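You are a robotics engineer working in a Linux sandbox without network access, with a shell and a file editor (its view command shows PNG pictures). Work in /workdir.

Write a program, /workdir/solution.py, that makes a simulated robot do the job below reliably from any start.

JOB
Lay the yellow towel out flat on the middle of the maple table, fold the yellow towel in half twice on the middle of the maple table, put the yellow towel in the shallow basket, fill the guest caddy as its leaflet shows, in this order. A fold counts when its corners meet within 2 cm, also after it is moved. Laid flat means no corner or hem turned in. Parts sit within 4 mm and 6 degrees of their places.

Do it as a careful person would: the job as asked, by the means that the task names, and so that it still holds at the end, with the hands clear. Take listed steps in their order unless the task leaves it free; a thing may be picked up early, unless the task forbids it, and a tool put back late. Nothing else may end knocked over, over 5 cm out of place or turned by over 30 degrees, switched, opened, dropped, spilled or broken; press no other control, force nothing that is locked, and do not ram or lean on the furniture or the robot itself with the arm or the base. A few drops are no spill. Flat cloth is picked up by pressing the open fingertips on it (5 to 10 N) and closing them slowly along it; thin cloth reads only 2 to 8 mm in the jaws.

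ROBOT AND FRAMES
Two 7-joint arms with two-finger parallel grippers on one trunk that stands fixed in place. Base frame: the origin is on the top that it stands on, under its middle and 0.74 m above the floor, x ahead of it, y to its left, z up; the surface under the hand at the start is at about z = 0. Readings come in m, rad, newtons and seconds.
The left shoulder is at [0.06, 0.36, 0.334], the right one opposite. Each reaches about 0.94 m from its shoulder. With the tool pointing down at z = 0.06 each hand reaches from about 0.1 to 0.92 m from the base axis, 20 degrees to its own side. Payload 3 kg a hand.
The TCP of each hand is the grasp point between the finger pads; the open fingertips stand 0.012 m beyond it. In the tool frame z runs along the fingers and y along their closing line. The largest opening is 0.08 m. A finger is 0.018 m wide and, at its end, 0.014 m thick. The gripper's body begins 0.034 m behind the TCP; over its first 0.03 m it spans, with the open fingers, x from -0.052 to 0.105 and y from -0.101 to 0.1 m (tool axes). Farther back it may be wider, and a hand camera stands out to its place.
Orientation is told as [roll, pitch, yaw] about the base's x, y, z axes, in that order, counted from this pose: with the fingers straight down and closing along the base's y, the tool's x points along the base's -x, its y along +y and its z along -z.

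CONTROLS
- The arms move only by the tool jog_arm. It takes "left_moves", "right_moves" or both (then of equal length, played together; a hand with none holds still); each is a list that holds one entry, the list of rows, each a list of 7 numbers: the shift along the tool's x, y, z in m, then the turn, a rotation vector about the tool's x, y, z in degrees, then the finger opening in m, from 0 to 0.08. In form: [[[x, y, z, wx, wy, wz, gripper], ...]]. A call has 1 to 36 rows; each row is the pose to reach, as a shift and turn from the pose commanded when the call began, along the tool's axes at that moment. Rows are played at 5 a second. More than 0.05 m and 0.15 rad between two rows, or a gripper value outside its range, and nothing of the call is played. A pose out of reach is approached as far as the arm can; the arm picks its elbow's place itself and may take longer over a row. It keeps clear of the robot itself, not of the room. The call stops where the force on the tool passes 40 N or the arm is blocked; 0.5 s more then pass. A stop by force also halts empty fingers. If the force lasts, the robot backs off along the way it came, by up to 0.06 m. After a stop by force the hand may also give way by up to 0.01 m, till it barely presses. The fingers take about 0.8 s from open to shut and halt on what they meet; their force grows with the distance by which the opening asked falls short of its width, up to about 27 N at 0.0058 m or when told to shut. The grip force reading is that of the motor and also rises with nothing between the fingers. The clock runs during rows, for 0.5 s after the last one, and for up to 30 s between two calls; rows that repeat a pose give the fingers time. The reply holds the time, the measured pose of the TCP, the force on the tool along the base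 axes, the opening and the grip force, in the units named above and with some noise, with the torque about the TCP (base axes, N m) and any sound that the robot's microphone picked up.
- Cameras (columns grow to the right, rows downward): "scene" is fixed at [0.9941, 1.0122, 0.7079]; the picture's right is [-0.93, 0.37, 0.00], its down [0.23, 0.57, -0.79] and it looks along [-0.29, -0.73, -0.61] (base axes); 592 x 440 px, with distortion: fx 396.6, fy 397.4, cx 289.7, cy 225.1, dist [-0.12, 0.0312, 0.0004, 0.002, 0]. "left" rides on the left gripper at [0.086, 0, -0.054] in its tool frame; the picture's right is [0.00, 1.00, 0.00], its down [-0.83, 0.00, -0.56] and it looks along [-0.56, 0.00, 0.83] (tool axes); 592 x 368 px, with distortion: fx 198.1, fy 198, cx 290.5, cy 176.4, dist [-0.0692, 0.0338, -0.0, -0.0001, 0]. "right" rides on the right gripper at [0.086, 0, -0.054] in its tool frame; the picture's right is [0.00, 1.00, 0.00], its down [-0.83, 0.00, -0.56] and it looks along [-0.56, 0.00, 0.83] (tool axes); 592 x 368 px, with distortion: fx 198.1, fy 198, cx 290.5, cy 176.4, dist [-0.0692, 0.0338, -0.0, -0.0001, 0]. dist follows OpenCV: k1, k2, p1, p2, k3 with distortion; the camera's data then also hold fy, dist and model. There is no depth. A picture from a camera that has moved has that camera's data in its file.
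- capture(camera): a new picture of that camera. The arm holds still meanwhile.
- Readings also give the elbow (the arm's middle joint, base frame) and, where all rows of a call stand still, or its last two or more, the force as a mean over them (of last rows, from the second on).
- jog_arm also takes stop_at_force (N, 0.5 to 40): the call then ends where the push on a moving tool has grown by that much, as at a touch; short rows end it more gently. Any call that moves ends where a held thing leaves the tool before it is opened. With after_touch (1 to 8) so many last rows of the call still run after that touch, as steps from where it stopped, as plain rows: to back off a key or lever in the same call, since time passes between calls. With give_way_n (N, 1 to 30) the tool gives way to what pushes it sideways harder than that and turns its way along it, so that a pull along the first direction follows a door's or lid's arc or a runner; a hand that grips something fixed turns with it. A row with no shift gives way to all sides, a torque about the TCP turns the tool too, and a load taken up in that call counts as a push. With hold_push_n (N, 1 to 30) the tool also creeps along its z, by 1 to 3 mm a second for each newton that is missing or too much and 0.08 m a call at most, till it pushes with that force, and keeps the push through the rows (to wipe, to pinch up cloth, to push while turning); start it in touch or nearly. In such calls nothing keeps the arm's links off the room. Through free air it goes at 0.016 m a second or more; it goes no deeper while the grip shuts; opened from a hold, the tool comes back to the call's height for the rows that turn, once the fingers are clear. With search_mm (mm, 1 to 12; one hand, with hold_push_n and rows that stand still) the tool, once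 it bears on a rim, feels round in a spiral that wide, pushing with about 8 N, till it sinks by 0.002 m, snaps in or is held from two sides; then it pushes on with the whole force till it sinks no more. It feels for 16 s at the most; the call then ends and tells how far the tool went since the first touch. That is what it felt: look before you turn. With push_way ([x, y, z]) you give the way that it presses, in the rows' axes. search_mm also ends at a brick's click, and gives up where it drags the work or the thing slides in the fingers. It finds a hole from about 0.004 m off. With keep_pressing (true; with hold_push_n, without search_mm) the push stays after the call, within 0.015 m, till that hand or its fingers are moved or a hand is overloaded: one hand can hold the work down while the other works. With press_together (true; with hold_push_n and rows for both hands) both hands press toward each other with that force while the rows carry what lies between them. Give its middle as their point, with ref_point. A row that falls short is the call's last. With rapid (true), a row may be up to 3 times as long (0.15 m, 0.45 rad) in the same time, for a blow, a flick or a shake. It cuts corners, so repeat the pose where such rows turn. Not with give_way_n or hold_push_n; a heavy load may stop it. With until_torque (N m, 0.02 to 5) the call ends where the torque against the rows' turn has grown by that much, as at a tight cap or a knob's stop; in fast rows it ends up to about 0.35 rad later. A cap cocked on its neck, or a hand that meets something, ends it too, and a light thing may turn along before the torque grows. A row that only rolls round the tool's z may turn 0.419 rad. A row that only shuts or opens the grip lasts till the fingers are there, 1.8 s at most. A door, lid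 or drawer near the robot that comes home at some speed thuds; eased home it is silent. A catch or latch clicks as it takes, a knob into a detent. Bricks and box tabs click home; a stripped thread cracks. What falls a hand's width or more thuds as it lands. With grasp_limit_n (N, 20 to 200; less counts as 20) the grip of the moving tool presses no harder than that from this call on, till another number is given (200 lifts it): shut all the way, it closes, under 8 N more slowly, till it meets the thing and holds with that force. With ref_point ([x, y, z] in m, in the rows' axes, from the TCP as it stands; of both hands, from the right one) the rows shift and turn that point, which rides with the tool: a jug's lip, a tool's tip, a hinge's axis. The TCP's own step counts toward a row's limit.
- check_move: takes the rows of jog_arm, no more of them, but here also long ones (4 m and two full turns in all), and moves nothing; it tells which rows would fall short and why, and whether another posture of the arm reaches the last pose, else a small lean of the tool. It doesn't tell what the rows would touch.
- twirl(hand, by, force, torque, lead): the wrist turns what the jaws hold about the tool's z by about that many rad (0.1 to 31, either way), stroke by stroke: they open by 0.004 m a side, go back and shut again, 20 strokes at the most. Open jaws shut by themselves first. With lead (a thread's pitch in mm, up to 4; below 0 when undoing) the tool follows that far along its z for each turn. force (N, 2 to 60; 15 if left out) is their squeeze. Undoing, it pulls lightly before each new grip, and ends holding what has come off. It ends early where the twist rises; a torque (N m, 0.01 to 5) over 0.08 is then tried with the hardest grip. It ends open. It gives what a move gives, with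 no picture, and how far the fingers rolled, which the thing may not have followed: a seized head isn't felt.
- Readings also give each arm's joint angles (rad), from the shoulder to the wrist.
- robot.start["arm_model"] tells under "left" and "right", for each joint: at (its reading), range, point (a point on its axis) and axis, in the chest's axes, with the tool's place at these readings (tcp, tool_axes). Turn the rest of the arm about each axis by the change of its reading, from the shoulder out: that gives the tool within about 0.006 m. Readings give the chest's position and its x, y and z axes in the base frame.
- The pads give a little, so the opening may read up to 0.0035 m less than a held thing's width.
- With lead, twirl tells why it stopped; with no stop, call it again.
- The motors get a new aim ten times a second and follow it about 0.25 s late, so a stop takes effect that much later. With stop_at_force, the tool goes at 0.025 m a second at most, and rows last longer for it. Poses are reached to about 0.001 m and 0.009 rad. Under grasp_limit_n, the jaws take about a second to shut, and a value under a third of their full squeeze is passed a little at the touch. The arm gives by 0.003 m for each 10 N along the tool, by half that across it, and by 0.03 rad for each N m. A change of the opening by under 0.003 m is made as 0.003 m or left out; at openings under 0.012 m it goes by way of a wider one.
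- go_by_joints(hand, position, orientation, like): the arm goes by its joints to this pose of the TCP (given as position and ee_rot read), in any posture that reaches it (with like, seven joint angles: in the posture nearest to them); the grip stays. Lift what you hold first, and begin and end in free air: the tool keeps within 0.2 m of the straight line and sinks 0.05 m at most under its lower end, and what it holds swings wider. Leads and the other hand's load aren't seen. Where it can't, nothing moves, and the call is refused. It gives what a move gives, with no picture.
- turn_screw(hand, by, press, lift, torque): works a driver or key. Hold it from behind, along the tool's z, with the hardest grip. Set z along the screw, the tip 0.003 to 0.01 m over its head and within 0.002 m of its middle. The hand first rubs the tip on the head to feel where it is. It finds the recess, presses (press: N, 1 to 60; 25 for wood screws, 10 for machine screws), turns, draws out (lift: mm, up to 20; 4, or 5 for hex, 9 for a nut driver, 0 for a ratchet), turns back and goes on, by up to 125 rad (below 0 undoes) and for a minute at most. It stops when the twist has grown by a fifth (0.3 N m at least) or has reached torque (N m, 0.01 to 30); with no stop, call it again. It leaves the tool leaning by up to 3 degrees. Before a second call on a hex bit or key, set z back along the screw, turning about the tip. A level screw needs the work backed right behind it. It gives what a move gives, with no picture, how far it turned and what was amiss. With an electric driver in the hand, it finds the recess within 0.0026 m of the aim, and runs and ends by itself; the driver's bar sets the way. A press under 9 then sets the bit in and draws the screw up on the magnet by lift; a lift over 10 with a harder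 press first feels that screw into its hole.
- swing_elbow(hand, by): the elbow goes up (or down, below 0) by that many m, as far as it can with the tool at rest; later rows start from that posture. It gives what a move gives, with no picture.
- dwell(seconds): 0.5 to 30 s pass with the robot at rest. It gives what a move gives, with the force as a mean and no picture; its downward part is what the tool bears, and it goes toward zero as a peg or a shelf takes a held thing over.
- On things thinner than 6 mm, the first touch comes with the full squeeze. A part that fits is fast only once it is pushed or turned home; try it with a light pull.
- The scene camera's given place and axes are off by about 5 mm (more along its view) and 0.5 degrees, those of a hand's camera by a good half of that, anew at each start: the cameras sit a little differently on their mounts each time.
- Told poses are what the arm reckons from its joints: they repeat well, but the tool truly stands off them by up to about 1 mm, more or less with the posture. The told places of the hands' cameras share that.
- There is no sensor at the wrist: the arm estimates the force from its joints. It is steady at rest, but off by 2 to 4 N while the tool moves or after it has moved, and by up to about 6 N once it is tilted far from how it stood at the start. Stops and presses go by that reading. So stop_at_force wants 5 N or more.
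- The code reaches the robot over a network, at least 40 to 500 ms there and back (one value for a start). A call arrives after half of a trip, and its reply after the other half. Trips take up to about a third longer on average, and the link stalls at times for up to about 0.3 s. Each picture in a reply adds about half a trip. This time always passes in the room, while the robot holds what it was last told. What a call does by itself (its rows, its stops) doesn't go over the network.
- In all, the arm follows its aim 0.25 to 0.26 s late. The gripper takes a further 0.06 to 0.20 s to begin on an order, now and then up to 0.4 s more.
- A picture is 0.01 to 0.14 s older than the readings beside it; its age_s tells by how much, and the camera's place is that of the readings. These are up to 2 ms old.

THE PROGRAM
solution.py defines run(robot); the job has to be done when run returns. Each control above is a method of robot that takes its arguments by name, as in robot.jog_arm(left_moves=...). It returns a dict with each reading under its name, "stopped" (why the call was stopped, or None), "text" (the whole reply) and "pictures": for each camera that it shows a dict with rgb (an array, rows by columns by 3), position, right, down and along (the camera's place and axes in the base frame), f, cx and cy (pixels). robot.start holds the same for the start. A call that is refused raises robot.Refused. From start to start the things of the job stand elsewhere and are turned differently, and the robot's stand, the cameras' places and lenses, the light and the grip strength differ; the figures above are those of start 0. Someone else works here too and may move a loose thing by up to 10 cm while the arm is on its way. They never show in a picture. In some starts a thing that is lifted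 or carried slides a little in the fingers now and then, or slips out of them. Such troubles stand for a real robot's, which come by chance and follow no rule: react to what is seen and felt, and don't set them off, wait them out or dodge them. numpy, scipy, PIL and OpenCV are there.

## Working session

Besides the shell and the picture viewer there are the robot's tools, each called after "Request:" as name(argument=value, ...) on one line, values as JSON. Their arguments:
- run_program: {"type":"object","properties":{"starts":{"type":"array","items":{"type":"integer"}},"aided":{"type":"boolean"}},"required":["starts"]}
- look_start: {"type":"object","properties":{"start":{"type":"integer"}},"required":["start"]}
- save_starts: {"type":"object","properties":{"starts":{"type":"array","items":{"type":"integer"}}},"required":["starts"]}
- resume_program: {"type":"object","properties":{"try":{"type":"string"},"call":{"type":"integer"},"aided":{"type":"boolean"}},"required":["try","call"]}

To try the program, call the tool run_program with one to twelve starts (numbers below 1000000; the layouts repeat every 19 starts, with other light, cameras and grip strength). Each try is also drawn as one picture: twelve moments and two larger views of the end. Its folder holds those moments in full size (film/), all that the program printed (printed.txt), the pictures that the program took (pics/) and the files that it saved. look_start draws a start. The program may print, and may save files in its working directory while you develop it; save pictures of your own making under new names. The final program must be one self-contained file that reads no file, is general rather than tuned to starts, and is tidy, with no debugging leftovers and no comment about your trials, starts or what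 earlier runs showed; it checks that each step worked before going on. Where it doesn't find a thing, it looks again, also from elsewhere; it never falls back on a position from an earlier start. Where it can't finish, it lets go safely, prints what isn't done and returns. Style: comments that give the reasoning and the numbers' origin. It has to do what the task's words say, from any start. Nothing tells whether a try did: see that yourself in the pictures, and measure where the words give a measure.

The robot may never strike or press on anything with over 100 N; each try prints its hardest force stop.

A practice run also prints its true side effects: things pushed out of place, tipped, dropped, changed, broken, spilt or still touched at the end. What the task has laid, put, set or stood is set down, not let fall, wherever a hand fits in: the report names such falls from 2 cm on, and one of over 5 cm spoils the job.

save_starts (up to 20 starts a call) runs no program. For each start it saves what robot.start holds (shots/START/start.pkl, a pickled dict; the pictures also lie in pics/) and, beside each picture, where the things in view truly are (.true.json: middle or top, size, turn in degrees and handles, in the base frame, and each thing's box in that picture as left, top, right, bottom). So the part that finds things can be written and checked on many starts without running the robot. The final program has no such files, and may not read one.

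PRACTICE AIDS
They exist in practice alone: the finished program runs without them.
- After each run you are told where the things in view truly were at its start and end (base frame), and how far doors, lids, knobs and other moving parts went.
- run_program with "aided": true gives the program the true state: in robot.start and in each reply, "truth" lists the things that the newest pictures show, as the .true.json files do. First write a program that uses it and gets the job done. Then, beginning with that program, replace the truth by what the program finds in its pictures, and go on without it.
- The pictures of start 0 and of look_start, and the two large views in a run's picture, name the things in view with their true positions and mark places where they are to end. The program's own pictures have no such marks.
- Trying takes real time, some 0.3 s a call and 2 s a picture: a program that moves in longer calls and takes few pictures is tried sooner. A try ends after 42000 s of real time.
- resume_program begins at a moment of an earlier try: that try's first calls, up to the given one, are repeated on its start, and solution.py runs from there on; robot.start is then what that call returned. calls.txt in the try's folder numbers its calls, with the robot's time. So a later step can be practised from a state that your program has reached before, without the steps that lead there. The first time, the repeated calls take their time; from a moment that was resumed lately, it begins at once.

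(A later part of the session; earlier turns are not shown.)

```bash
cd /workdir; cat src/2_vision.py
```

```text
# ------------------------------------------------------------------------------ pictures

CLEAR_ROWS = 226  # below this row a hand's camera sees its own fingers


class Picture:
    """A hand camera's picture, with its pose corrected by the measured mounting error."""

    def __init__(self, data, mount):
        self.data, self.rgb = data, data["rgb"]
        told = np.column_stack([data["right"], data["down"], data["along"]])
        self.eye = np.array(data["position"]) + told @ mount[:3]
        self.axes = told @ Rotation.from_rotvec(mount[3:]).as_matrix()
        self.matrix = np.array([[data["f"], 0, data["cx"]], [0, data["fy"], data["cy"]], [0, 0, 1]])
        self.smooth = self.tint = None

    def project(self, points):
        local = (points - self.eye) @ self.axes
        x, y = (local[..., i] / np.maximum(local[..., 2], 1e-3) for i in (0, 1))
        k1, k2, p1, p2, k3 = self.data["dist"]
        r2 = np.minimum(x * x + y * y, 6.0)
        k = 1 + r2 * (k1 + r2 * (k2 + r2 * k3))
        bent = np.stack([x * k + 2 * p1 * x * y + p2 * (r2 + 2 * x * x),
                         y * k + 2 * p2 * x * y + p1 * (r2 + 2 * y * y)], axis=-1)
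        return bent * self.matrix.diagonal()[:2] + self.matrix[:2, 2]

    def rays(self, pixels):
        flat = cv2.undistortPointsIter(np.reshape(pixels, (-1, 1, 2)).astype(float), self.matrix,
                                       np.array(self.data["dist"], float), None, None, (3, 30, 1e-6))
        return at(flat[:, 0], 1) @ self.axes.T

    def on_plane(self, pixels, z):
        rays = self.rays(pixels)
        return self.eye[:2] + rays[:, :2] * (z - self.eye[2]) / np.minimum(rays[:, 2:], -0.1)

    def clear(self, pixels):
        return ((pixels > 2) & (pixels < [self.rgb.shape[1] - 3, CLEAR_ROWS])).all(axis=-1)

    def read(self, image, points):
        """The image's values at a 2D array of points, and which of them are in view."""
        pixels = self.project(points).astype(np.float32)
        values = cv2.remap(image, pixels[..., 0], pixels[..., 1], cv2.INTER_LINEAR,
                           borderMode=cv2.BORDER_REPLICATE)
        return values, self.clear(pixels)

    def colours(self):
        if self.smooth is None:
            self.smooth = cv2.GaussianBlur(self.rgb.astype(np.float32), (0, 0), 0.7)
        return self.smooth

    def tints(self):
        """log(R/G), log(B/G) and log G, less those of the maple table.  This takes out
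        the exposure and the colour cast, and most of the shadows."""
        if self.tint is None:
            red, green, blue = cv2.split(np.log(self.colours() + 8))
            tint = cv2.merge([red - green, blue - green, green])
            some = tint[:CLEAR_ROWS:3, ::3].reshape(-1, 3)
            wood = some[(np.abs(some[:, :2] - [0.37, -0.42]) < 0.22).all(axis=1)]
            self.tint = tint - np.float32(np.median(wood, 0) if len(wood) > 200 else [0.33, -0.41, 4.5])
        return self.tint


# Colours as ranges of the first two tints.
HUES = {"green": ((-3.0, -0.5), (-1.5, 0.15)), "orange": ((0.22, 0.9), (-1.5, -0.05)),
        "pink": ((0.05, 0.5), (0.28, 0.65)), "purple": ((-0.1, 0.6), (0.7, 3.0)),
        "blue": ((-3.0, -0.48), (0.38, 3.0)), "white": ((-0.42, -0.13), (0.1, 0.5))}


def hue(picture, name):
    (a0, a1), (b0, b1) = HUES[name]
    return np.float32(cv2.inRange(picture.tints(), (a0, b0, -9), (a1, b1, 9)) > 0)


class Sheet:
    """A map of the table round a point; rows run along x and columns along y."""

    def __init__(self, middle, half, cell):
        self.cell = cell
        self.xy = middle[:2] + self.offsets(*half)

    def offsets(self, half_x, half_y):
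        x, y = (np.arange(-round(h / self.cell), round(h / self.cell) + 1) for h in (half_x, half_y))
        return np.stack(np.meshgrid(x, y, indexing="ij"), axis=-1) * self.cell

    def draw(self, picture, image, z):
        values, seen = picture.read(image, at(self.xy, z))
        return values * seen.reshape(seen.shape + (1,) * (values.ndim - 2))

    def peak(self, scores):
        cell = np.unravel_index(np.argmax(scores), scores.shape)
        return float(scores[cell]), self.xy[cell]

    def find_box(self, half, angles, score):
        """The best pose of a rectangular thing.  score gets the map's offsets in the
        thing's frame, to build its stencils from, and returns a map of merits."""
        offsets = self.offsets(*[np.hypot(*half) + 0.025] * 2)

        def best(trials):
            return max(((*self.peak(score(offsets @ spin(a))), a) for a in trials), key=lambda t: t[0])
        merit, middle, angle = best(best(angles)[2] + np.arange(-4, 5))
        return merit, Box(middle, float(angle), np.array(half))


def mean_under(values, stencil):
    """For every cell, the mean of a map under a stencil that is centred there."""
    weights = np.float32(stencil) / max(np.count_nonzero(stencil), 1)
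    return cv2.filter2D(np.float32(values), -1, weights, borderType=cv2.BORDER_CONSTANT)


def band(distance, low, high):
    return (distance > low) & (distance <= high)


def find_front_edge(picture):
    """x of the table's front edge: the line along y across which the brightness jumps at
    most places."""
    sheet = Sheet(np.array([0.75, picture.eye[1]]), (0.15, 0.35), 0.002)
    light, seen = picture.read(picture.tints(), at(sheet.xy, 0))
    jump = np.abs(ndimage.gaussian_filter1d(light, 1.2, axis=0, order=1)).sum(axis=-1) * seen
    return float(sheet.xy[np.argmax(np.percentile(jump, 35, axis=1)), 0, 0])


BASKET_HALF, BASKET_RIM = (0.153, 0.118), 0.046


def find_basket(picture):
    """Wicker is the only thing here with a strong fine pattern in the colours of wood.  Its
    braided rim, 13 mm wide, looks like the table, but the walls within it are dark."""
    tints = picture.tints()
    light = np.ascontiguousarray(tints[..., 2])
    wood = (np.abs(tints[..., 0]) < 0.2) & (tints[..., 1] < 0.15)
    rough = np.minimum(np.abs(light - cv2.medianBlur(light, 5)) / 0.05, 1) * wood
    dark = np.clip(cv2.GaussianBlur(light, (0, 0), 5) - light, -0.2, 0.2) / 0.2 * wood
    sheet = Sheet(picture.eye + [0.03, 0, 0], (0.33, 0.35), 0.003)
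    rough, dark = (sheet.draw(picture, np.float32(image), BASKET_RIM - 0.004) for image in (rough, dark))

    def score(local):
        gap = beyond_box(local, BASKET_HALF) + 0.013
        return (mean_under(rough, band(gap, -0.025, 0)) - mean_under(rough, band(gap, 0.01, 0.03))
                + mean_under(dark, band(gap, -0.01, 0)) - mean_under(dark, band(gap, 0, 0.01)))
    merit, basket = sheet.find_box(BASKET_HALF, range(-45, 135, 6), score)
    note('basket merit %.2f' % merit, basket.middle, basket.angle)  #DBG
    return basket if merit > 1.05 else None  # a basket in full view has 1.3 or more


def find_tray(picture):
    """The grey tray with what stands on it: a rectangle that is not the colour of wood."""
    tints, half = picture.tints(), (0.11, 0.075)
    sheet = Sheet(picture.eye, (0.25, 0.35), 0.004)
    grey = sheet.draw(picture, np.float32((tints[..., 1] > 0.15) & (tints[..., 2] < 0.1)), 0.012)
    grey -= sheet.draw(picture, np.float32(tints[..., 1] > 0.8), 0.012)

    def score(local):
        gap = beyond_box(local, half)
        return mean_under(grey, gap < 0) - mean_under(np.abs(grey), band(gap, 0.004, 0.024))
    merit, tray = sheet.find_box(half, range(0, 180, 6), score)
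    note('tray merit %.2f' % merit)  #DBG
    return tray if merit > 0.25 else None


def find_tub(picture):
    """Points of the blue tub that stands beyond the basket."""
    sheet = Sheet(picture.eye + [0, 0.25, 0], (0.4, 0.3), 0.008)
    blue = ndimage.binary_opening(sheet.draw(picture, hue(picture, "blue"), 0.03) > 0.5, iterations=2)
    return sheet.xy[blue & ~ndimage.binary_erosion(blue)]


# ------------------------------------------------------------------------------ round things

RED, GREEN, BLUE = range(3)
# A level circle, this high over a thing's foot.  Each of its edges has a radius and is
# brighter outside (+1) or inside (-1) in the channel that shows it best.
Rim = namedtuple("Rim", "height channel edges")
# hold is the TCP's height over the foot: enough for the fingertips to stay above the seat.
Part = namedtuple("Part", "name hue radius height hold seat rim")
CAP = Rim(0.078, BLUE, ((0.01, -1),))
# In the order of the leaflet, each with the seat that it shows, in the caddy's frame.
PARTS = SHAMPOO, BODY_WASH, LOTION, CANDLE, DISH, SOAP, CUP = (
    Part("shampoo", "green", 0.015, 0.078, 0.052, (-0.076, 0.033, 0.005), CAP),
    Part("body wash", "orange", 0.015, 0.078, 0.052, (-0.030, 0.033, 0.005), CAP),
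    Part("lotion", "pink", 0.015, 0.078, 0.052, (0.016, 0.033, 0.005), CAP),
    Part("candle", "purple", 0.021, 0.043, 0.037, (0.069, 0.032, 0.005),
         Rim(0.0428, GREEN, ((0.0184, -1),))),
    Part("dish", "blue", 0.028, 0.022, 0.026, (-0.048, -0.026, 0.005),
         Rim(0.0207, BLUE, ((0.0247, 1), (0.028, -1)))),
    Part("soap", "white", 0.0205, 0.022, 0.0235, (-0.048, -0.026, 0.019),
         Rim(0.0205, RED, ((0.0201, -1),))),
    Part("cup", "white", 0.025, 0.070, 0.052, (0.036, -0.028, 0.005),
         Rim(0.0707, BLUE, ((0.0218, 1),))))
RECESSED = tuple(part for part in PARTS if part is not SOAP)  # the soap's seat is the dish
CADDY_HALF, CADDY_TOP, TRAY_FLOOR = (0.1, 0.062), 0.015, 0.004
PLAY = 0.0008  # a recess is this much wider in radius than its part
SPOKES = 48


def rim_pixels(picture, middle, radius, sign, reach, channel):
    """Where a level circle's edge crosses each of its spokes, searched within reach."""
    steps = np.arange(-reach, reach, 0.0001)
    points = at(middle[:2] + circle(SPOKES)[:, None] * (radius + steps)[:, None], middle[2])
    colours, seen = picture.read(picture.colours(), points)
    slope = sign * ndimage.gaussian_filter1d(colours[..., channel], 4, axis=1, order=1)
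    crests = (slope == ndimage.maximum_filter1d(slope, 7, axis=1)) & seen
    crests[:, :2] = crests[:, -2:] = False
    merit = slope * crests * (1 - 0.5 * (steps / reach) ** 2)
    good = merit.max(axis=1) > 0.12  # grey levels in 0.1 mm; grain stays below this
    return picture.project(points[np.arange(SPOKES), merit.argmax(axis=1)][good])


def robust_fit(misses, start, scale):
    return optimize.least_squares(misses, start, loss="cauchy", f_scale=scale, x_scale=0.001).x


def fit_rim(pictures, foot, rim):
    """The foot under a rim, refined, and the share of spokes that agree with it.  From one
    picture the height stays as given, from several it is measured."""
    middle, free = foot + UP * rim.height, 3 if len(pictures) > 1 else 2
    for reach in (0.004, 0.0025, 0.0015):
        found = [(p, radius, rim_pixels(p, middle, radius, sign, reach, rim.channel))
                 for p in pictures for radius, sign in rim.edges]
        found = [f for f in found if len(f[2]) > 8]
        if len({id(f[0]) for f in found}) < free - 1:
            return foot, 0.0

        def misses(guess):
            x, y, z = *guess, *middle[free:]
            return np.concatenate([np.linalg.norm(p.on_plane(pixels, z) - [x, y], axis=1) - radius
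                                   for p, radius, pixels in found])
        middle[:free] = robust_fit(misses, middle[:free], reach / 5)
    agree = np.count_nonzero(np.abs(misses(middle[:free])) < 0.0006)
    return middle - UP * rim.height, agree / (SPOKES * len(pictures) * len(rim.edges))


def fit_caddy(pictures, caddy, parts, mount=None):
    """The caddy's pose from the rims of these parts' recesses, the share of spokes that
    agree, and the camera's mounting error, which is solved for if a start for it is given."""
    state = np.r_[caddy.middle, np.radians(caddy.angle), () if mount is None else mount]

    def unpack(state):
        views = pictures if mount is None else [Picture(p.data, state[3:]) for p in pictures]
        return Box(state[:2], np.degrees(state[2]), caddy.half), views
    for reach in (0.008, 0.004, 0.002):
        box, views = unpack(state)
        found = [np.vstack([np.column_stack([pixels, np.tile([*part.seat[:2], part.radius + PLAY], (len(pixels), 1))])
                            for part in parts for pixels in
                            [rim_pixels(view, at(box.place(part.seat[:2]), CADDY_TOP), part.radius + PLAY, 1, reach, RED)]])
                 for view in views]
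        if min(map(len, found)) < 12:
            return caddy, 0.0, mount

        def misses(state):
            box, views = unpack(state)
            return np.concatenate([
                np.linalg.norm(v.on_plane(f[:, :2], CADDY_TOP) - box.place(f[:, 2:4]), axis=1) - f[:, 4]
                for v, f in zip(views, found)] + [0.05 * state[3:]])
        state = robust_fit(misses, state, reach / 6)
    share = np.count_nonzero(np.abs(misses(state)) < 0.0007) / SPOKES / len(parts) / len(pictures)
    return unpack(state)[0], share, state[3:]


def find_caddy(picture, empty, angles=range(-180, 180, 6)):
    """The caddy by its bamboo, which is lighter and yellower than the table, and by the dark
    rims and coloured floors of the recesses that are still empty."""
    sheet = Sheet(picture.eye + [0.1, 0, 0], (0.22, 0.3), 0.003)
    tints = sheet.draw(picture, picture.tints(), CADDY_TOP)
    bamboo = np.clip(-tints[..., 1] * 5, -1, 1) * (np.abs(tints[..., 1]) < 0.4)
    light = np.clip(tints[..., 2] - cv2.GaussianBlur(tints[..., 2], (0, 0), 4), -0.2, 0.2) / 0.2
    floors = {part: sheet.draw(picture, hue(picture, part.hue), 0.009) for part in empty if part.rim is CAP}

    def score(local):
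        gap = beyond_box(local, CADDY_HALF)
        rims = {p: np.linalg.norm(local - p.seat[:2], axis=-1) - p.radius - PLAY for p in RECESSED}
        merit = (mean_under(bamboo, (gap < 0) & (np.min(list(rims.values()), axis=0) > 0))
                 - mean_under(bamboo, band(gap, 0, 0.02))) / 2
        if empty:
            rim = np.min([rims[p] for p in empty], axis=0)
            merit += mean_under(light, band(rim, 0, 0.005)) - mean_under(light, band(rim, -0.005, 0))
        return merit + sum(mean_under(floor, rims[p] < -0.003) for p, floor in floors.items()) / 3
    merit, caddy = sheet.find_box(CADDY_HALF, angles, score)
    note('caddy merit %.2f' % merit)  #DBG
    return caddy if merit > 0.3 else None


def find_part(pictures, part, around, span, foot=TRAY_FLOOR):
    """Where a part's foot stands, or None.  All pictures must show a circle of its size at
    its height, and its colour on the body below."""
    sheet, rim = Sheet(around, (span, span), 0.002), part.rim
    offsets = sheet.offsets(0.044, 0.044)
    radii = np.linalg.norm(offsets, axis=-1)
    rounds, tinted = [], []
    for picture in pictures:
        light = sheet.draw(picture, np.log(picture.colours()[..., rim.channel] + 20), foot + rim.height)
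        slopes = [ndimage.gaussian_filter1d(light, 0.7, axis=axis, order=1) for axis in (0, 1)]
        strength = np.hypot(*slopes) + 0.03
        ring = sum(sign * (np.abs(radii - r) < 0.0015) / r for r, sign in rim.edges)[..., None] * offsets
        rounds.append(sum(mean_under(slopes[i] / strength, ring[..., i]) for i in (0, 1)))
        body = sheet.draw(picture, hue(picture, part.hue), foot + 0.68 * part.height)
        tinted.append(mean_under(body, radii < part.radius + 0.002))
    enough = 0.08 if part is CANDLE else 0.25  # from above, a candle shows little of its glass
    colour = np.minimum(np.mean(tinted, 0) / enough, 1)
    merit, xy = sheet.peak((np.mean(rounds, 0) + np.min(rounds, 0)) / 2 * colour * (colour > 0.5))
    place, share = fit_rim(pictures, at(xy, foot), rim)
    note(part.name, 'merit %.2f share %.2f foot %.4f' % (merit, share, place[2]))  #DBG
    return place if merit > 0.15 and share > 0.45 and abs(place[2] - foot) < 0.008 else None


# ------------------------------------------------------------------------------ cloth

TOWEL_HALF = np.array([0.208, 0.136])
LAYER = 0.0065  # what each layer of the towel adds to the height
STEP = 0.002  # between the points of an outline


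def yellowness(picture):
    """About 0 on wood, 0.65 on the towel and 0.35 in its deepest shadows."""
    tints = picture.tints()
    return -(tints[..., 0] + tints[..., 1]) * (tints[..., 0] > -0.45)


def towel_mask(picture):
    yellow = yellowness(picture)
    patches, count = ndimage.label(yellow > 0.31)
    sizes = np.bincount(patches[yellow > 0.48], minlength=count + 1)
    return ndimage.binary_fill_holes(patches == sizes.argmax()) if sizes.max() > 150 else None


def find_outline(picture, z=0.005):
    """The towel's outline on a level plane, as points in counter-clockwise order."""
    mask = towel_mask(picture)
    if mask is None:
        return None
    fine = cv2.resize(cv2.GaussianBlur(np.float32(mask), (0, 0), 0.7), None, fx=3, fy=3) > 0.5
    contour = max(cv2.findContours(np.uint8(fine), cv2.RETR_EXTERNAL, cv2.CHAIN_APPROX_NONE)[0], key=len)
    points = ndimage.gaussian_filter1d(picture.on_plane((contour[:, 0] - 1) / 3, z), 2, axis=0, mode="wrap")
    points = np.vstack([points, points[0]])[::1 if cv2.contourArea(np.float32(points), True) > 0 else -1]
    run = np.r_[0, np.cumsum(np.linalg.norm(np.diff(points, axis=0), axis=1))]
    return np.column_stack([np.interp(np.arange(0, run[-1], STEP), run, c) for c in points.T])


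def share_open(outline):
    """How much of the towel's area the outline encloses."""
    return cv2.contourArea(np.float32(outline)) / (4 * TOWEL_HALF.prod())


def depth_in(outline, points):
    contour = np.float32(outline * 1000)
    return np.array([cv2.pointPolygonTest(contour, tuple(p * 1000), True) for p in points]) / 1000


# sides: the directions in which the outline leaves the point, forwards and backwards.
# flaw is 0 for a right angle between straight sides and below 1 for a likely true corner.
Tip = namedtuple("Tip", "xy sides flaw")


def find_tips(outline):
    def opening(steps):
        back, ahead = (np.roll(outline, s, axis=0) - outline for s in (steps, -steps))
        return (bearing(back.T) - bearing(ahead.T)) % 360
    angles, tips = (opening(6) + opening(12)) / 2, []
    for i in np.flatnonzero((angles == ndimage.minimum_filter1d(angles, 15, mode="wrap")) & (angles < 140)):
        legs = [outline[(i + s * np.arange(3, 21)) % len(outline)] for s in (1, -1)]
        sides = [unit(leg[-4:].mean(axis=0) - leg[:4].mean(axis=0)) for leg in legs]
        bend = max(np.abs((leg - leg.mean(axis=0)) @ [-s[1], s[0]]).max() for leg, s in zip(legs, sides))
        tips.append(Tip(outline[i], sides, abs(np.degrees(np.arccos(sides[0] @ sides[1])) - 88) / 30 + bend / 0.005))
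    return tips


def trace_hem(picture, tip, side):
    """Follows the hem that leaves a corner, along the outline and on over other cloth, where
    it throws a thin shadow.  Returns its points and how clear it is, from 0 to 1."""
    along, across = tip.sides[side], way(bearing(tip.sides[side]) + (-90 if side else 90))
    s, t = np.arange(0, 0.44, 0.004), np.arange(-0.15, 0.15, 0.001)
    points = tip.xy + s[:, None, None] * along + t[:, None] * across
    cloth = picture.read(np.float32(towel_mask(picture)), at(points, LAYER))[0]
    light = ndimage.gaussian_filter1d(picture.read(picture.tints(), at(points, LAYER))[0][..., 2], 1, axis=0)

    def beside(values, steps):
        return np.roll(values, -steps, axis=-1)
    shadow = (np.minimum(beside(light, 4), beside(light, -5)) - light) * beside(cloth, 4)
    signs = np.maximum(beside(cloth, 3) - beside(cloth, -3), np.clip(shadow / 0.06, 0, 1))
    total, moves = [-np.abs(t) * 1000], []
    for row in signs[1:]:
        options = np.array([beside(total[-1], k) - 0.1 * k * k for k in range(-2, 3)])
        moves.append(options.argmax(axis=0) - 2)
        total.append(options.max(axis=0) + row - 0.4)
    end, lane = np.unravel_index(np.argmax(total), signs.shape)
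    lanes = [lane]
    for move in moves[:end][::-1]:
        lanes.insert(0, (lanes[0] + move[lanes[0]]) % len(t))
    return points[np.arange(end + 1), lanes], signs[np.arange(end + 1), lanes].mean()


def fit_cloth(outline):
    """The rectangle that fits an outline, with its long side first, and the largest distance
    of the outline from it or of its corners from the outline."""
    middle, size, angle = cv2.minAreaRect(np.float32(outline))
    if size[0] < size[1]:
        size, angle = size[::-1], angle + 90

    start = np.r_[middle, np.radians(angle), np.divide(size, 2)]

    def unpack(state):
        return Box(state[:2], nearest(np.degrees(state[2]), 90, 180), state[3:])
    box = unpack(robust_fit(lambda state: np.r_[unpack(state).gap(outline), 0.1 * (state - start)], start, 0.003))
    return box, max(np.abs(box.gap(outline)).max(), -depth_in(outline, box.corners()).min())
```

```bash
cd /workdir; cat src/6_caddy.py; cat build.py dev/dbg.py dev/m_spread.py; ls runs | tail -20
```

```text
# ------------------------------------------------------------------------------ the caddy

CARRY = 0.1  # a carried part's foot passes over the bottles, whose caps reach to 0.084


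def aside(point, axes):
    """The TCP's place, level with a point, from which the camera looks most steeply down on
    what stands below that point without losing it over the picture's top edge."""
    return point - (0.06 + 0.15 * axes[2, 0]) * at(unit(axes[:2, 0]), 0)


class Filling:
    """Brings the parts from the tray into the caddy, one hand doing all."""

    def __init__(self, robot, y_mid):
        self.robot, self.y_mid, self.hand = robot, y_mid, RIGHT
        self.caddy, self.tray, self.places, self.seated = None, None, {}, []

    def empty(self):
        return [part for part in RECESSED if part not in self.seated]

    def view(self, point, axes, grip=None):
        self.robot.travel({self.hand: Pose(point, axes, grip)})
        return self.robot.look(self.hand)

    def orbit(self, xy, height, yaws):
        """Pictures of a place from several sides.  Yaws are counted towards the other arm,
        the way in which the wrist turns farthest."""
        side, pictures = 1 if self.hand == RIGHT else -1, []
        for yaw in sorted(yaws, reverse=self.robot.axes(self.hand)[1, 1] < 0):
            pictures.append(self.view(*self.robot.reach(self.hand, at(xy, height), side * yaw, WIDE)))
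        return pictures

    def survey(self, finder, name):
        return search(self.robot, self.hand, finder, name, (0.48, self.y_mid - 0.32), 0.42, 10)

    def prepare(self):
        """Finds the caddy, gives the job to the nearer hand, and measures how that hand's
        camera sits on its mount: the recesses must come out alike from all sides."""
        self.caddy = self.survey(lambda picture: find_caddy(picture, self.empty()), "caddy")
        self.hand = LEFT if self.caddy.middle[1] > 0 else RIGHT
        self.robot.travel({other(self.hand): parked(other(self.hand))})
        middle = self.caddy.middle
        pictures = self.orbit(middle - [0.09, 0], 0.21, [0]) + self.orbit(middle, 0.15, [0, 90, 180])
        caddy = find_caddy(pictures[-1], self.empty()) or self.caddy
        self.caddy, share, mount = fit_caddy(pictures, caddy, self.empty(), np.zeros(6))
        note('calibrated', self.hand, self.caddy.middle, self.caddy.angle, share, mount * 1000)  #DBG
        if share < 0.6:
            raise Trouble("the caddy's recesses are not where its outline puts them")
        self.robot.mount[self.hand] = mount

    def take_stock(self, wanted):
        """Finds the parts that are still to be brought: on the tray, and if the wanted one
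        is not there, on the table and the caddy, where it may have slipped or been moved."""
        self.tray, self.places = self.survey(find_tray, "tray"), {}
        for middle, span, feet in ((self.tray.middle, 0.13, [TRAY_FLOOR]),
                                   (self.caddy.middle, 0.13, [0.003, CADDY_TOP]),
                                   (self.tray.middle + [0.04, 0.13], 0.15, [0.0]),
                                   (self.tray.middle + [0.04, -0.13], 0.15, [0.0])):
            pictures = self.orbit(middle, 0.19, [0, 180])
            for part, foot in product(PARTS, feet):
                if part not in self.seated and part not in self.places:
                    place = find_part(pictures, part, middle, span, foot)
                    if place is not None:
                        self.places[part] = place
            if wanted in self.places:
                return
        raise Trouble(f"the {wanted.name} does not stand anywhere in sight")

    def seat(self, part):
        return at(self.caddy.place(part.seat[:2]), part.seat[2])

    def room(self, part, foot, axes):
        """How far the hand stays from other things when it holds a part at this place."""
        point, arm = foot + UP * part.hold, self.robot.arm[self.hand]
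        if max(arm.stretch(p, axes) for p in (point, aside(point + UP * CARRY, axes))) > 0.695:
            return -1.0
        points = point + hand_underside(2 * part.radius + 0.014) @ axes.T
        standing = {**self.places, **{p: self.seat(p) for p in self.seated if p is not DISH}}
        gaps = [np.maximum(np.linalg.norm(points[:, :2] - place[:2], axis=1) - p.radius,
                           points[:, 2] - place[2] - p.height).min()
                for p, place in standing.items() if p is not part]
        # The leaflet stands behind the tray and leans back by 3 in 4.
        leaflet = self.tray.corners()[:, 0].min() - 0.015
        return min(gaps + [0.8 * (points[:, 0] + 0.75 * points[:, 2] - leaflet).min(), 0.008])

    def choose_grip(self, part):
        """Tool axes for taking and for seating a part.  It is round, so the two yaws are
        free; the tilt must be the same.  Room counts first, then little turning."""
        spots, options = (self.places[part], self.seat(part)), []
        now = bearing(self.robot.axes(self.hand)[:, 1]) - 90
        for tilt in (0, -12, 12):
            rooms = [{yaw: self.room(part, spot, pointing(yaw, tilt))
                      for yaw in self.robot.yaws(self.hand, spot)} for spot in spots]
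            for (take, a), (put, b) in product(rooms[0].items(), rooms[1].items()):
                effort = 20 * abs(tilt) + abs(put - take) + abs(nearest(now, take) - take)
                options.append((min(a, b) + 0.2 * (a + b) - 1e-5 * effort, take, put, tilt, a, b))
        _, take, put, tilt, *rooms = max(options)
        note(part.name, 'grip', take, put, tilt, np.array(rooms) * 1000)  #DBG
        if min(rooms) < -0.002:
            raise Trouble(f"there is no room for the hand round the {part.name}")
        return pointing(take, tilt), pointing(put, tilt)

    def lower(self, point, axes):
        """Across at the present height, then straight down, the last bit slowly."""
        robot, hand = self.robot, self.hand
        robot.go(hand, Pose(at(point, robot.point(hand)[2]), axes), Pose(point + UP * 0.01),
                 Pose(point + UP * 0.003), Pose(point), step=0.025)

    def rise(self, height=CARRY + 0.025):
        point = self.robot.point(self.hand)
        if point[2] < height:
            self.robot.go(self.hand, Pose(at(point, height)), step=0.03)

    def holds(self, part):
        return (self.robot.grip[self.hand] == 0
                and -0.005 < self.robot.width(self.hand) - 2 * part.radius < 0.003)

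    def measure(self, part, place, axes):
        """A part's place from two sides of the spot over it, ending right above it."""
        above = at(place, CARRY + 0.025)
        pictures = [self.view(aside(above + UP * 0.02, axes), axes, 2 * part.radius + 0.014),
                    self.view(above, axes)]
        found, share = fit_rim(pictures, place, part.rim)
        note('  measured', share, (found - place) * 1000)  #DBG
        if share < 0.4:
            raise Trouble(f"the {part.name} does not stand where it should")
        return found

    def take(self, part, axes):
        """Grips a part and returns where its foot is in the tool frame."""
        robot, hand = self.robot, self.hand
        place = self.places[part] = self.measure(part, self.places[part], axes)
        self.lower(place + UP * part.hold, axes)
        robot.go(hand, Pose(None, None, 0.0), rest=3, grasp_limit_n=20)
        if not self.holds(part):
            raise Trouble(f"the fingers did not close on the {part.name}")
        foot = (place - robot.point(hand)) @ robot.axes(hand) * [1, 0, 1]  # the jaws centre it in y
        self.rise(CARRY + part.hold)
        return foot

    def sight_seat(self, part, axes):
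        """With the part in the hand, measures where its seat is now."""
        for _ in range(3):
            seat = self.seat(part)
            picture = self.view(aside(at(seat, CARRY + part.hold), axes), axes)
            _, share, _ = fit_caddy([picture], self.caddy, self.empty())
            rim = DISH.rim if part is SOAP else Rim(0.01, RED, ((part.radius + PLAY, 1),))
            found, own_share = fit_rim([picture], at(seat, DISH.seat[2]), rim)
            note('  seat', share, own_share, (found - seat)[:2] * 1000)  #DBG
            if share > 0.3 and own_share > 0.4:
                self.caddy = self.caddy._replace(middle=self.caddy.middle + (found - seat)[:2])
                return self.seat(part)
            self.find_caddy_again()
        raise Trouble(f"the seat of the {part.name} cannot be made out")

    def find_caddy_again(self):
        angles = self.caddy.angle + np.arange(-42, 43, 6)
        self.caddy = self.survey(lambda picture: find_caddy(picture, self.empty(), angles), "caddy")

    def set_down(self, point, axes, stir=0.0):
        """Feels down to 3 mm below a point and returns how far above it the tool ended.
        Aim and grip are together about as uncertain as the play in a recess, so the tool may
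        stir in a small circle while the foot passes the rim, 10 mm over the floor."""
        self.lower(point + UP * 0.013, axes)
        spiral = [point + at(stir * way(60 * row), 0.012 - 0.0004 * row) for row in range(18 if stir else 0)]
        self.robot.go(self.hand, *(Pose(p, axes) for p in spiral + [point + UP * 0.004, point - UP * 0.003]),
                      step=0.0025, stop_at_force=10)
        note('  down', (self.robot.point(self.hand) - point) * 1000, self.robot.force(self.hand))  #DBG
        return self.robot.point(self.hand)[2] - point[2]

    def let_go(self, part):
        self.robot.go(self.hand, Pose(None, None, 2 * part.radius + 0.014), rest=2)
        self.rise()

    def bring(self, part):
        if part not in self.places:
            self.take_stock(part)
        take, put = self.choose_grip(part)
        foot = self.take(part, take)
        try:
            seat = self.sight_seat(part, put)
            short = self.set_down(seat - put @ foot, put, 0.0 if part is SOAP else 0.002)
            if short > 0.0025 or not self.holds(part):
                raise Trouble(f"the {part.name} did not go down into its seat")
        except Trouble:
            # It caught on the rim or slid in the fingers.  On its old spot it stands level
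            # again, ready for a fresh grip.
            if self.holds(part):
                self.rise(CARRY + part.hold)
                self.robot.travel({self.hand: Pose(at(self.places[part], CARRY + part.hold), take)})
                self.set_down(self.places[part] - take @ foot, take)
            raise
        self.let_go(part)
        del self.places[part]
        off = self.measure(part, seat, put) - seat
        truth(self.robot, part, 'seated')  #DBG
        if np.linalg.norm(off[:2]) > 0.005 or abs(off[2]) > 0.003:  # stirring shifts the caddy by 2 mm
            raise Trouble(f"the {part.name} does not sit in its place")
        self.seated.append(part)

    def run(self):
        persist(self.prepare, self.rise)
        for part in PARTS:
            def recover(part=part):
                truth(self.robot, part, 'trouble')  #DBG
                self.let_go(part)
                self.places = {}
            persist(lambda part=part: self.bring(part), recover, 6)
"""python3 build.py final | python3 build.py dev/m_xxx.py (development main)"""
import sys,glob,re
parts=[open(f).read() for f in sorted(glob.glob('/workdir/src/*.py'))]
s='\n'.join(parts)
if sys.argv[1]=='final':
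    s=''.join(l for l in s.splitlines(True) if not l.rstrip().endswith('#DBG'))
else:
    s+=open('/workdir/dev/dbg.py').read()
    if sys.argv[1]!='debug': s+='\n\n'+open('/workdir/'+sys.argv[1]).read()
compile(s,'solution.py','exec')
open('/workdir/solution.py','w').write(s)
import symtable,builtins,ast
top=symtable.symtable(s,'s','exec'); known={x.get_name() for x in top.get_symbols() if x.is_assigned() or x.is_imported() or x.is_namespace()}|set(dir(builtins))
used=set()
def walk(t):
    for x in t.get_symbols():
        if x.is_referenced() and (x.is_global() or t is top):
            used.add(x.get_name())
            if x.get_name() not in known: print('UNDEFINED',x.get_name(),'in',t.get_name())
    for c in t.get_children(): walk(c)
walk(top)
tree=ast.parse(s); attrs={n.attr for n in ast.walk(tree) if isinstance(n,ast.Attribute)}
defs={n.name for c in ast.walk(tree) if isinstance(c,ast.ClassDef) for n in c.body if isinstance(n,ast.FunctionDef)}
stored={n.attr for n in ast.walk(tree) if isinstance(n,ast.Attribute) and isinstance(n.ctx,ast.Store)}
for n in ast.walk(tree):
    if isinstance(n,ast.Attribute) and isinstance(n.value,ast.Name) and n.value.id in('self','robot') and n.attr not in defs|stored|{'middle','angle','half','start'}: print('UNKNOWN attr',n.attr,n.lineno)
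if sys.argv[1]=='final': print('unused',known-used-set(dir(builtins))-{'run'},{d for d in defs-attrs if not d.startswith('__')})
print(len(s.splitlines()),'lines')


# ---- debugging helpers (development builds only)
import time as _time
_T0=_time.time()
np.set_printoptions(precision=3, suppress=True, linewidth=200)
def _f(a):
    if isinstance(a,float): return '%.4g'%a
    if isinstance(a,np.ndarray): return str(a.round(1 if np.abs(a).max()>2 else 3).tolist()).replace(' ','')
    return str(a)
_LOG=[]
def note(*a):
    with open('log.txt','a') as f: f.write(' '.join(map(_f,a))+'\n')
def say(*a):
    note(*a); print(*map(_f,a),flush=True)
_N={'shampoo':'mini shampoo','body wash':'mini body wash','lotion':'mini lotion','candle':'votive candle','dish':'round guest dish','soap':'round guest soap','cup':'guest cup'}
def things(robot,cam='scene'):
    if 'truth' not in robot.link.start: return {}
    t=robot.link.capture(camera=cam)['truth']; t=t['things'] if isinstance(t,dict) else t
    return {x['name']:x for x in t}
def truth(robot,part,tag):
    for h in HANDS:
        if robot.point(h)[2]<0.2:
            t=things(robot,h).get(_N[part.name])
            if t: note('  T',tag,'t=%.0f'%robot.now['time'],(np.array(t['centre'])-robot.point(h))*1000,t['centre'],t['foot_top_z'],t['tilt'])
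def true_y(link):
    t=link.start['truth']; t=t['things'] if isinstance(t,dict) else t
    return [x for x in t if x['name']=='middle of the maple table'][0]['top'][1]
def report(robot,tag,outline=None):
    t=None
    if 'truth' in robot.link.start: t=things(robot,'scene').get('yellow towel') or things(robot,LEFT).get('yellow towel')
    extra=''
    if outline is not None:
        b,fl=fit_cloth(outline); extra='a%.2f %.0fx%.0f@%.0f,%.0f,%.0f f%.0f'%(share_open(outline),*(b.half*2000),*(b.middle*1000),b.angle,fl*1000)
    note(tag,'t=%.0f/%.0f'%(robot.now['time'],_time.time()-_T0),extra,*( [str((np.array(t['own_corners'])*1000).round().astype(int).tolist()).replace(' ',''),t['lies_open']] if t else []))
def run(link):
    robot=Robot(link)
    try:
        room=Room(robot); room.clear()
        import pickle; pickle.dump({k:(tuple(v) if isinstance(v,Box) else v) for k,v in room.__dict__.items() if k!='robot'},open('room.pkl','wb'))
        Towel(robot,room).spread()
    except Trouble as e: say('TROUBLE',e)
    say('t',robot.now['time'],_time.time()-_T0)
043_start192
043_start214
043_start300
043_start301
043_start302
043_start303
043_start304
043_start305
044_start302
045_start302
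046_start191
046_start198
046_start205
046_start214
047_start191
047_start193
047_start196
047_start198
047_start205
047_start214
```

```bash
cd /workdir; for s in 191 193 205; do echo == $s; grep -v merit runs/047_start$s/log.txt | cut -c1-200; done; cat dev/t13.py; ls runs/047_start191; ls v | tail
```

```text
== 191
room 0.2723 0.738 (array([0.51 , 0.519]), -10.0) (array([ 0.452, -0.098]), 79.0) (array([0.648, 0.008]), 82.0) [0.31,0.726] [0.606,0.966]
plan (array([0.51 , 0.517]), np.float64(-10.0)) (array([0.343, 0.585]), np.float64(-10.0)) (array([0.236, 0.592]), np.float64(-90.0)) [0.0,0.112]
slide grip 0.0109 [2.4,0.7,3.3]
slid 0.0112 [-0.2,-1.9,1.8]
basket now (array([0.235, 0.588]), np.float64(-88.0)) 53.8
slide grip 0.029 [0.9,-0.8,0.6]
slid 0.029 [0.8,-0.8,0.4]
caddy now (array([ 0.647, -0.058]), 82.0) (array([ 0.648, -0.058]), 82.0)
towel plan [0.581,0.294] 0.3144 0.1439
look t=91/289 a0.29 202x166@545,287,79 f35 [[521,218,3],[447,337,4],[510,342,42],[593,185,3]] 0.29
 pinched [518.7,371.1,21.1,6.9]
trailed L=0.466 t=119/523 a1.31 1134x137@652,785,79 f76 [[566,210,12],[522,485,24],[536,491,217],[537,273,18]] 0.3
 pinched [570.9,243.5,19.1,0.0]
Trouble: a pinch came up empty.
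look t=159/851 a0.21 176x150@596,290,171 f44 [[567,212,11],[610,328,42],[527,279,9],[536,276,8]] 0.21
 pinched [628.3,219.9,33.0,6.9]
trailed L=0.366 t=194/1172 a0.64 594x127@571,531,76 f60 [[519,228,11],[586,331,12],[621,541,79],[472,307,20]] 0.3
look t=203/1245 a0.34 307x127@537,393,75 f38 [[519,228,11],[585,332,13],[625,521,16],[473,308,21]] 0.35
 pinched [514.7,257.8,16.4,0.0]
Trouble: a pinch came up empty.
look t=240/1460 a0.34 306x129@538,389,80 f40 [[519,219,4],[588,332,14],[625,520,17],[480,295,21]] 0.35
 pinched [515.8,248.7,16.2,0.0]
Trouble: a pinch came up empty.
look t=273/1643 a0.35 310x129@538,385,81 f41 [[519,211,4],[586,331,14],[626,520,18],[484,288,21]] 0.35
 pinched [515.9,242.1,16.2,0.0]
Trouble: a pinch came up empty.
look t=307/1867 a0.35 314x130@538,378,82 f42 [[517,204,4],[581,329,11],[626,520,18],[486,283,22]] 0.36
 pinched [516.7,235.4,16.4,0.0]
Trouble: a pinch came up empty.
look t=338/2061 a0.36 318x130@538,373,84 f44 [[516,196,4],[580,329,10],[626,520,19],[491,277,21]] 0.36
 pinched [514.8,227.5,16.4,0.0]
Trouble: a pinch came up empty.
TROUBLE the towel would not lie flat
t 365.4 2228
== 193
room 0.1759 0.734 (array([0.526, 0.544]), 12.0) (array([ 0.459, -0.169]), 92.0) (array([ 0.636, -0.131]), -83.0) [0.206,0.71] [0.478,0.918]
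plan (array([0.526, 0.546]), np.float64(12.0)) (array([0.404, 0.501]), np.float64(-39.0)) (array([0.281, 0.516]), np.float64(-90.0)) [0.0,0.112]
slide grip 0.0109 [3.0,1.6,2.2]
slid 0.0109 [1.6,1.1,1.0]
basket now (array([0.275, 0.506]), np.float64(-88.0)) 47.2
towel plan [0.577,0.221] 0.2405 0.06385
look t=51/152 a0.28 206x157@543,182,72 f46 [[521,118,3],[447,237,4],[510,242,41],[593,85,3]] 0.29
 pinched [518.4,273.7,19.9,6.8]
trailed L=0.463 t=77/380 a1.92 1488x130@699,873,78 f54 [[572,129,29],[552,459,36],[530,411,221],[615,196,26]] 0.28
 pinched [567.2,167.6,20.3,0.0]
Trouble: a pinch came up empty.
look t=111/712 a0.21 186x128@600,228,15 f29 [[565,123,13],[620,274,45],[532,197,23],[602,189,10]] 0.21
 pinched [558.6,155.5,19.5,0.0]
Trouble: a pinch came up empty.
look t=142/872 a0.21 183x135@599,225,11 f26 [[561,120,15],[621,272,44],[534,187,15],[603,184,8]] 0.22
 pinched [557.8,153.1,21.3,0.0]
Trouble: a pinch came up empty.
look t=171/1019 a0.21 184x140@600,223,10 f32 [[563,120,7],[621,272,44],[532,184,11],[603,186,7]] 0.22
 pinched [557.1,155.7,25.0,0.0]
Trouble: a pinch came up empty.
look t=198/1169 a0.21 181x144@600,224,7 f36 [[562,120,5],[622,274,44],[532,185,9],[605,187,6]] 0.22
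 pinched [557.7,153.8,24.6,0.0]
Trouble: a pinch came up empty.
look t=226/1340 a0.21 180x144@599,223,7 f35 [[561,119,5],[623,273,43],[531,184,9],[606,185,6]] 0.22
 pinched [553.8,153.7,24.9,0.0]
Trouble: a pinch came up empty.
TROUBLE the towel would not lie flat
t 249.2 1476
== 205
room -0.132 0.74 (array([0.51 , 0.161]), -10.0) (array([ 0.455, -0.472]), 99.0) (array([ 0.648, -0.441]), 85.0) [0.191,0.426] [0.455,0.634]
plan (array([0.51 , 0.161]), np.float64(-10.0)) (array([0.365, 0.134]), np.float64(40.0)) (array([0.221, 0.108]), np.float64(90.0)) [0.0,-0.112]
slide grip 0.0112 [-1.7,-1.2,2.9]
slid 0.0115 [12.3,-5.5,2.4]
basket now (array([0.222, 0.114]), np.float64(88.0)) 45.6
towel plan [0.583,-0.091] -0.07058 -0.2316
look t=50/160 a0.29 209x162@544,-121,73 f33 [[521,-182,3],[447,-63,4],[510,-58,41],[593,-215,3]] 0.29
 pinched [516.6,-29.2,19.4,5.9]
trailed L=0.457 t=78/414 a1.22 1321x110@637,468,80 f81 [[565,-197,12],[535,163,7],[535,109,218],[549,-137,17]] 0.32
 pinched [567.5,-165.3,18.0,5.6]
 taut 0.3673 0.3872 0.4573 0.0056 0.0053
look t=109/684 a0.52 390x174@608,-61,81 f60 [[697,-290,5],[497,59,4],[678,97,39],[486,-167,3]] 0.52
 hem -3.502 [0.616,-0.229] [0.496,0.056] True True
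 pinched [518.2,32.1,16.4,6.6] [616.0,-227.1,18.4,0.0]
Trouble: a pinch came up empty.
look t=144/886 a0.52 388x180@606,-58,83 f61 [[673,-285,21],[495,59,4],[679,101,43],[482,-151,3]] 0.52
 hem -5.446 [0.673,-0.295] [0.494,0.055] True True
 pinched [516.9,31.2,15.3,4.6] [670.5,-263.3,19.4,4.6]
 taut 0.2922 0.3382 0.39 0.0046 0.0042
look t=180/1179 a0.86 409x239@614,-78,88 f19 [[719,-277,36],[692,100,9],[525,139,3],[493,-275,3]] 0.84
 hem -7.916 [0.49,-0.275] [0.524,0.135] True True
 pinched [533.5,99.6,15.6,4.6] [506.0,-246.6,16.3,4.6]
 taut 0.3073 0.3389 0.39 0.0042 0.0042
look t=211/1400 a1.00 408x278@588,-85,90 f8 [[720,-292,3],[717,125,3],[449,116,3],[448,-281,3]] 0.99
t 210.9 1400
exec(open('dev/t11.py').read().split("if __name__")[0])
import re
def tops(d): return [p for p in run_pics(d) if 'scene' not in str(p.get('camera','')) and .2<p['position'][2]<.39 and p['along'][2]<-.6 and p['position'][0]<.8]
ims=[]
for s in (191,193,196,205,198):
    d='047_start%d'%s; log=open(f'runs/{d}/log.txt').read().splitlines()
    ps=[p for p in tops(d) if not abs(p['position'][2]-.3)<.003]; k=-1
    for l in log:
        if l.startswith('look') or l.startswith('trailed'): k+=1
        if l.startswith(' pinched'):
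            for v in re.findall(r'\[(.*?)\]',l):
                v=np.array(eval(v)); c=v[:2]/1000
                im=rect_view(ps[k],c,90,.008,.07,.07,.0007); cv2.circle(im,(100,100),33,(0,0,255) if v[3]<2 else (0,255,0),1)
                cv2.putText(im,'%d z%.0f w%.1f'%(s,v[2],v[3]),(3,12),0,.45,(255,255,255)); ims.append(im)
cv2.imwrite('v/a.png',grid(ims,9)); print(len(ims))
calls.txt
film
film.png
log.txt
pics
printed.txt
room.pkl
solution.py
a.png
b.png
dish.png
lefts.png
scenes0.png
scenes1.png
scenes2.png
```

```bash
cd /workdir; sed -n 40,75p runs/047_start191/calls.txt | cut -c1-220; cat dev/t11.py | head -40; cat dev/mock.py dev/t12.py; python3 dev/t13.py
```

```text
40 91.3 s jog_arm
41 91.6 s capture
42 92.2 s capture
43 94.6 s jog_arm
44 96.0 s jog_arm
45 97.7 s jog_arm
46 106.0 s jog_arm
47 107.8 s jog_arm
48 109.5 s jog_arm
49 112.7 s jog_arm
50 114.2 s dwell
51 114.5 s capture
52 119.3 s jog_arm
53 119.7 s capture
54 120.4 s capture
55 123.4 s jog_arm
56 125.1 s jog_arm
57 126.8 s jog_arm
58 134.9 s jog_arm
59 137.6 s jog_arm
60 140.5 s jog_arm
61 142.4 s jog_arm
62 147.7 s jog_arm
63 152.7 s jog_arm
64 154.3 s jog_arm
65 155.9 s jog_arm
66 159.4 s jog_arm
67 159.8 s capture
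68 160.3 s capture
69 163.3 s jog_arm
70 165.9 s jog_arm
71 167.4 s jog_arm
72 169.2 s jog_arm
73 178.3 s jog_arm
74 180.2 s jog_arm
75 182.3 s jog_arm
import sys,glob,time,pickle
exec(open('dev/util.py').read())
for f in sorted(glob.glob('src/*.py')): exec(open(f).read())
def show(p,tag,z=.005,res=.0013):
    P=Picture(p,np.zeros(6)); o=find_outline(P,z)
    if o is None: return np.zeros((10,10,3),np.uint8)
    c=(o.min(0)+o.max(0))/2; c=np.array([np.clip(c[0],.5,.62),c[1]])
    im=rect_view(p,c,90,z,.29,.19,res); Q=lambda q:np.int32(np.c_[(q[:,1]-c[1]+.29)/res,(q[:,0]-c[0]+.19)/res])
    for t in find_tips(o):
        q=tuple(map(int,Q(t.xy[None])[0])); cv2.circle(im,q,3,(0,0,255) if t.flaw<1 else (255,0,0),1)
        if t.flaw<1:
            for k in(0,1):
                pts,cl=trace_hem(P,t,k); L=np.linalg.norm(pts[-1]-pts[0])
                if L>.3:
                    for e in Q(pts)[::4]: cv2.circle(im,tuple(map(int,e)),1,(255,0,255))
                    cv2.putText(im,'%.3f %.2f'%(L,cl),tuple(map(int,Q(pts)[len(pts)//4])),0,.4,(255,255,255))
    b,fl=fit_cloth(o)
    cv2.putText(im,'%s a%.2f %.0fx%.0f f%.0f'%(tag,share_open(o),b.half[0]*2000,b.half[1]*2000,fl*1000),(3,12),0,.42,(255,255,255))
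    return im
if __name__=='__main__':
    ims=[]
    for d in ['009_start12','009_start18','009_start2','010_start11','012_start11','013_start11','023_start11','030_start11','037_start11']:
        for p in run_pics(d):
            if 0.15<p['position'][2]<0.38 and p['along'][2]<-.9 and .4<p['position'][0]<.62 and (d[:3]!='009' or abs(p['position'][2]-.3)<.012): ims.append(show(p,d[:3]))
    cv2.imwrite('v/a.png',grid(ims[:16],4)); print(len(ims))
import sys,glob,time,pickle,os
exec(open('/workdir/dev/util.py').read())
for f in sorted(glob.glob('/workdir/src/*.py')): exec(open(f).read())
def report(*a): pass
class Mock:
    class Refused(Exception): pass
    def __init__(s,pics):
        s.start=pickle.load(open('/workdir/shots/0/start.pkl','rb')); s.start.pop('truth',None); s.now=dict(s.start); s.pics=pics; s.k=0; s.w=.005; s.R=None
    def jog_arm(s,**kw):
        now=dict(s.now); now['stopped']=None; now['text']=''
        for h in HANDS:
            if h+'_moves' not in kw: continue
            p=np.array(now[h+'_position']); R=Rotation.from_euler('xyz',now[h+'_ee_rot']).as_matrix()@TOOL_DOWN; lp,lR=p,R
            for r in kw[h+'_moves'][0]:
                q=p+R@r[:3]; Q=R@Rotation.from_rotvec(r[3:6],degrees=True).as_matrix()
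                a=Rotation.from_matrix(lR.T@Q).as_rotvec()
                if np.linalg.norm(q-lp)>.05 or np.linalg.norm(a)>(.419 if np.linalg.norm(a[:2])<1e-4 and np.linalg.norm(q-lp)<1e-5 else .15): print('ROW TOO LONG')
                lp,lR=q,Q
                st=s.R.arm[h].stretch(q,Q)
                if st>.70: print('stretch',h,q.round(3),round(st,3))
                j=s.R.arm[h].posture(q,Q)
                if j is None: print('no posture',h,q.round(3),Rotation.from_matrix(Q@TOOL_DOWN).as_euler('xyz',degrees=True).round())
                else:
                    if abs(j[6]-now[h+'_joint angles'][6])>1: print('WRIST JUMP',h,q.round(3))
                    now[h+'_joint angles']=j.tolist()
            now[h+'_position']=q.tolist(); now[h+'_ee_rot']=Rotation.from_matrix(Q@TOOL_DOWN).as_euler('xyz').tolist(); now[h+'_grip_width']=max(r[6],s.w)
            n=len(kw[h+'_moves'][0])
        now['time']+=n*.2+.8; s.now=now; return now
    def dwell(s,**k): return s.now
    def capture(s,camera):
        p=s.pics[min(s.k,len(s.pics)-1)]; s.k+=1; return {'pictures':{camera:p}}
def mock_room(robot,s):
    sys.path.insert(0,'/workdir/dev'); import lay2; t=lay2.truth(s)
    B=lambda n,half,d=0:Box(np.array(t[n]['centre'][:2]),t[n]['yaw']+d,np.array(half))
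    r=Room.__new__(Room); r.robot=robot; r.y_mid=t['middle of the maple table']['top'][1]; r.edge=.74
    r.tray=B('gray toiletry tray',(.11,.075)); r.caddy=r.caddy_home=B('bamboo guest caddy',CADDY_HALF); r.basket_home=B('shallow basket',BASKET_HALF,-90)
    r.basket=Box(np.array([.28,r.y_mid+.3]),90,np.array(BASKET_HALF))
    m=r.caddy.corners()[:,1].max()
    if m>.085: r.caddy=r.caddy._replace(middle=r.caddy.middle-[0,m-.05])
    return r
exec(open('/workdir/dev/mock.py').read())
a=run_pics('009_start11'); print([(i,p['position'].round(2).tolist()) for i,p in enumerate(a)][:8])
W=[p for p in run_pics('009_start18') if abs(p['position'][2]-.3)<.012][0]
F=[p for p in run_pics('013_start11') if .3<p['position'][2]<.38]
for s in (11,5,15):
    m=Mock([a[0],a[2],a[3],a[0],a[2],a[3],a[0],a[2],a[3],W,F[0],F[0]]); robot=m.R=Robot(m); T=Towel(robot,mock_room(robot,s))
    if s==11:
        try: T.spread()
        except Trouble as e: print(e)
    else:
        T.hang=lambda o,t:(.46,0); T.trail=lambda l,y:find_outline(Picture(a[3],np.zeros(6)))+[0,T.middle[1]-.305]
        robot.go(LEFT,Pose(None,None,0.)); T.lay_diagonal(T.trail(0,0))
        P=Picture(F[0],np.zeros(6)); P.eye=P.eye+[0.02,T.middle[1]-.265,0]
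        for k in (0,1): T.lay_by_hem(T.long_hem(P,find_outline(P)),k)
    print(m.now['time'])
42
```

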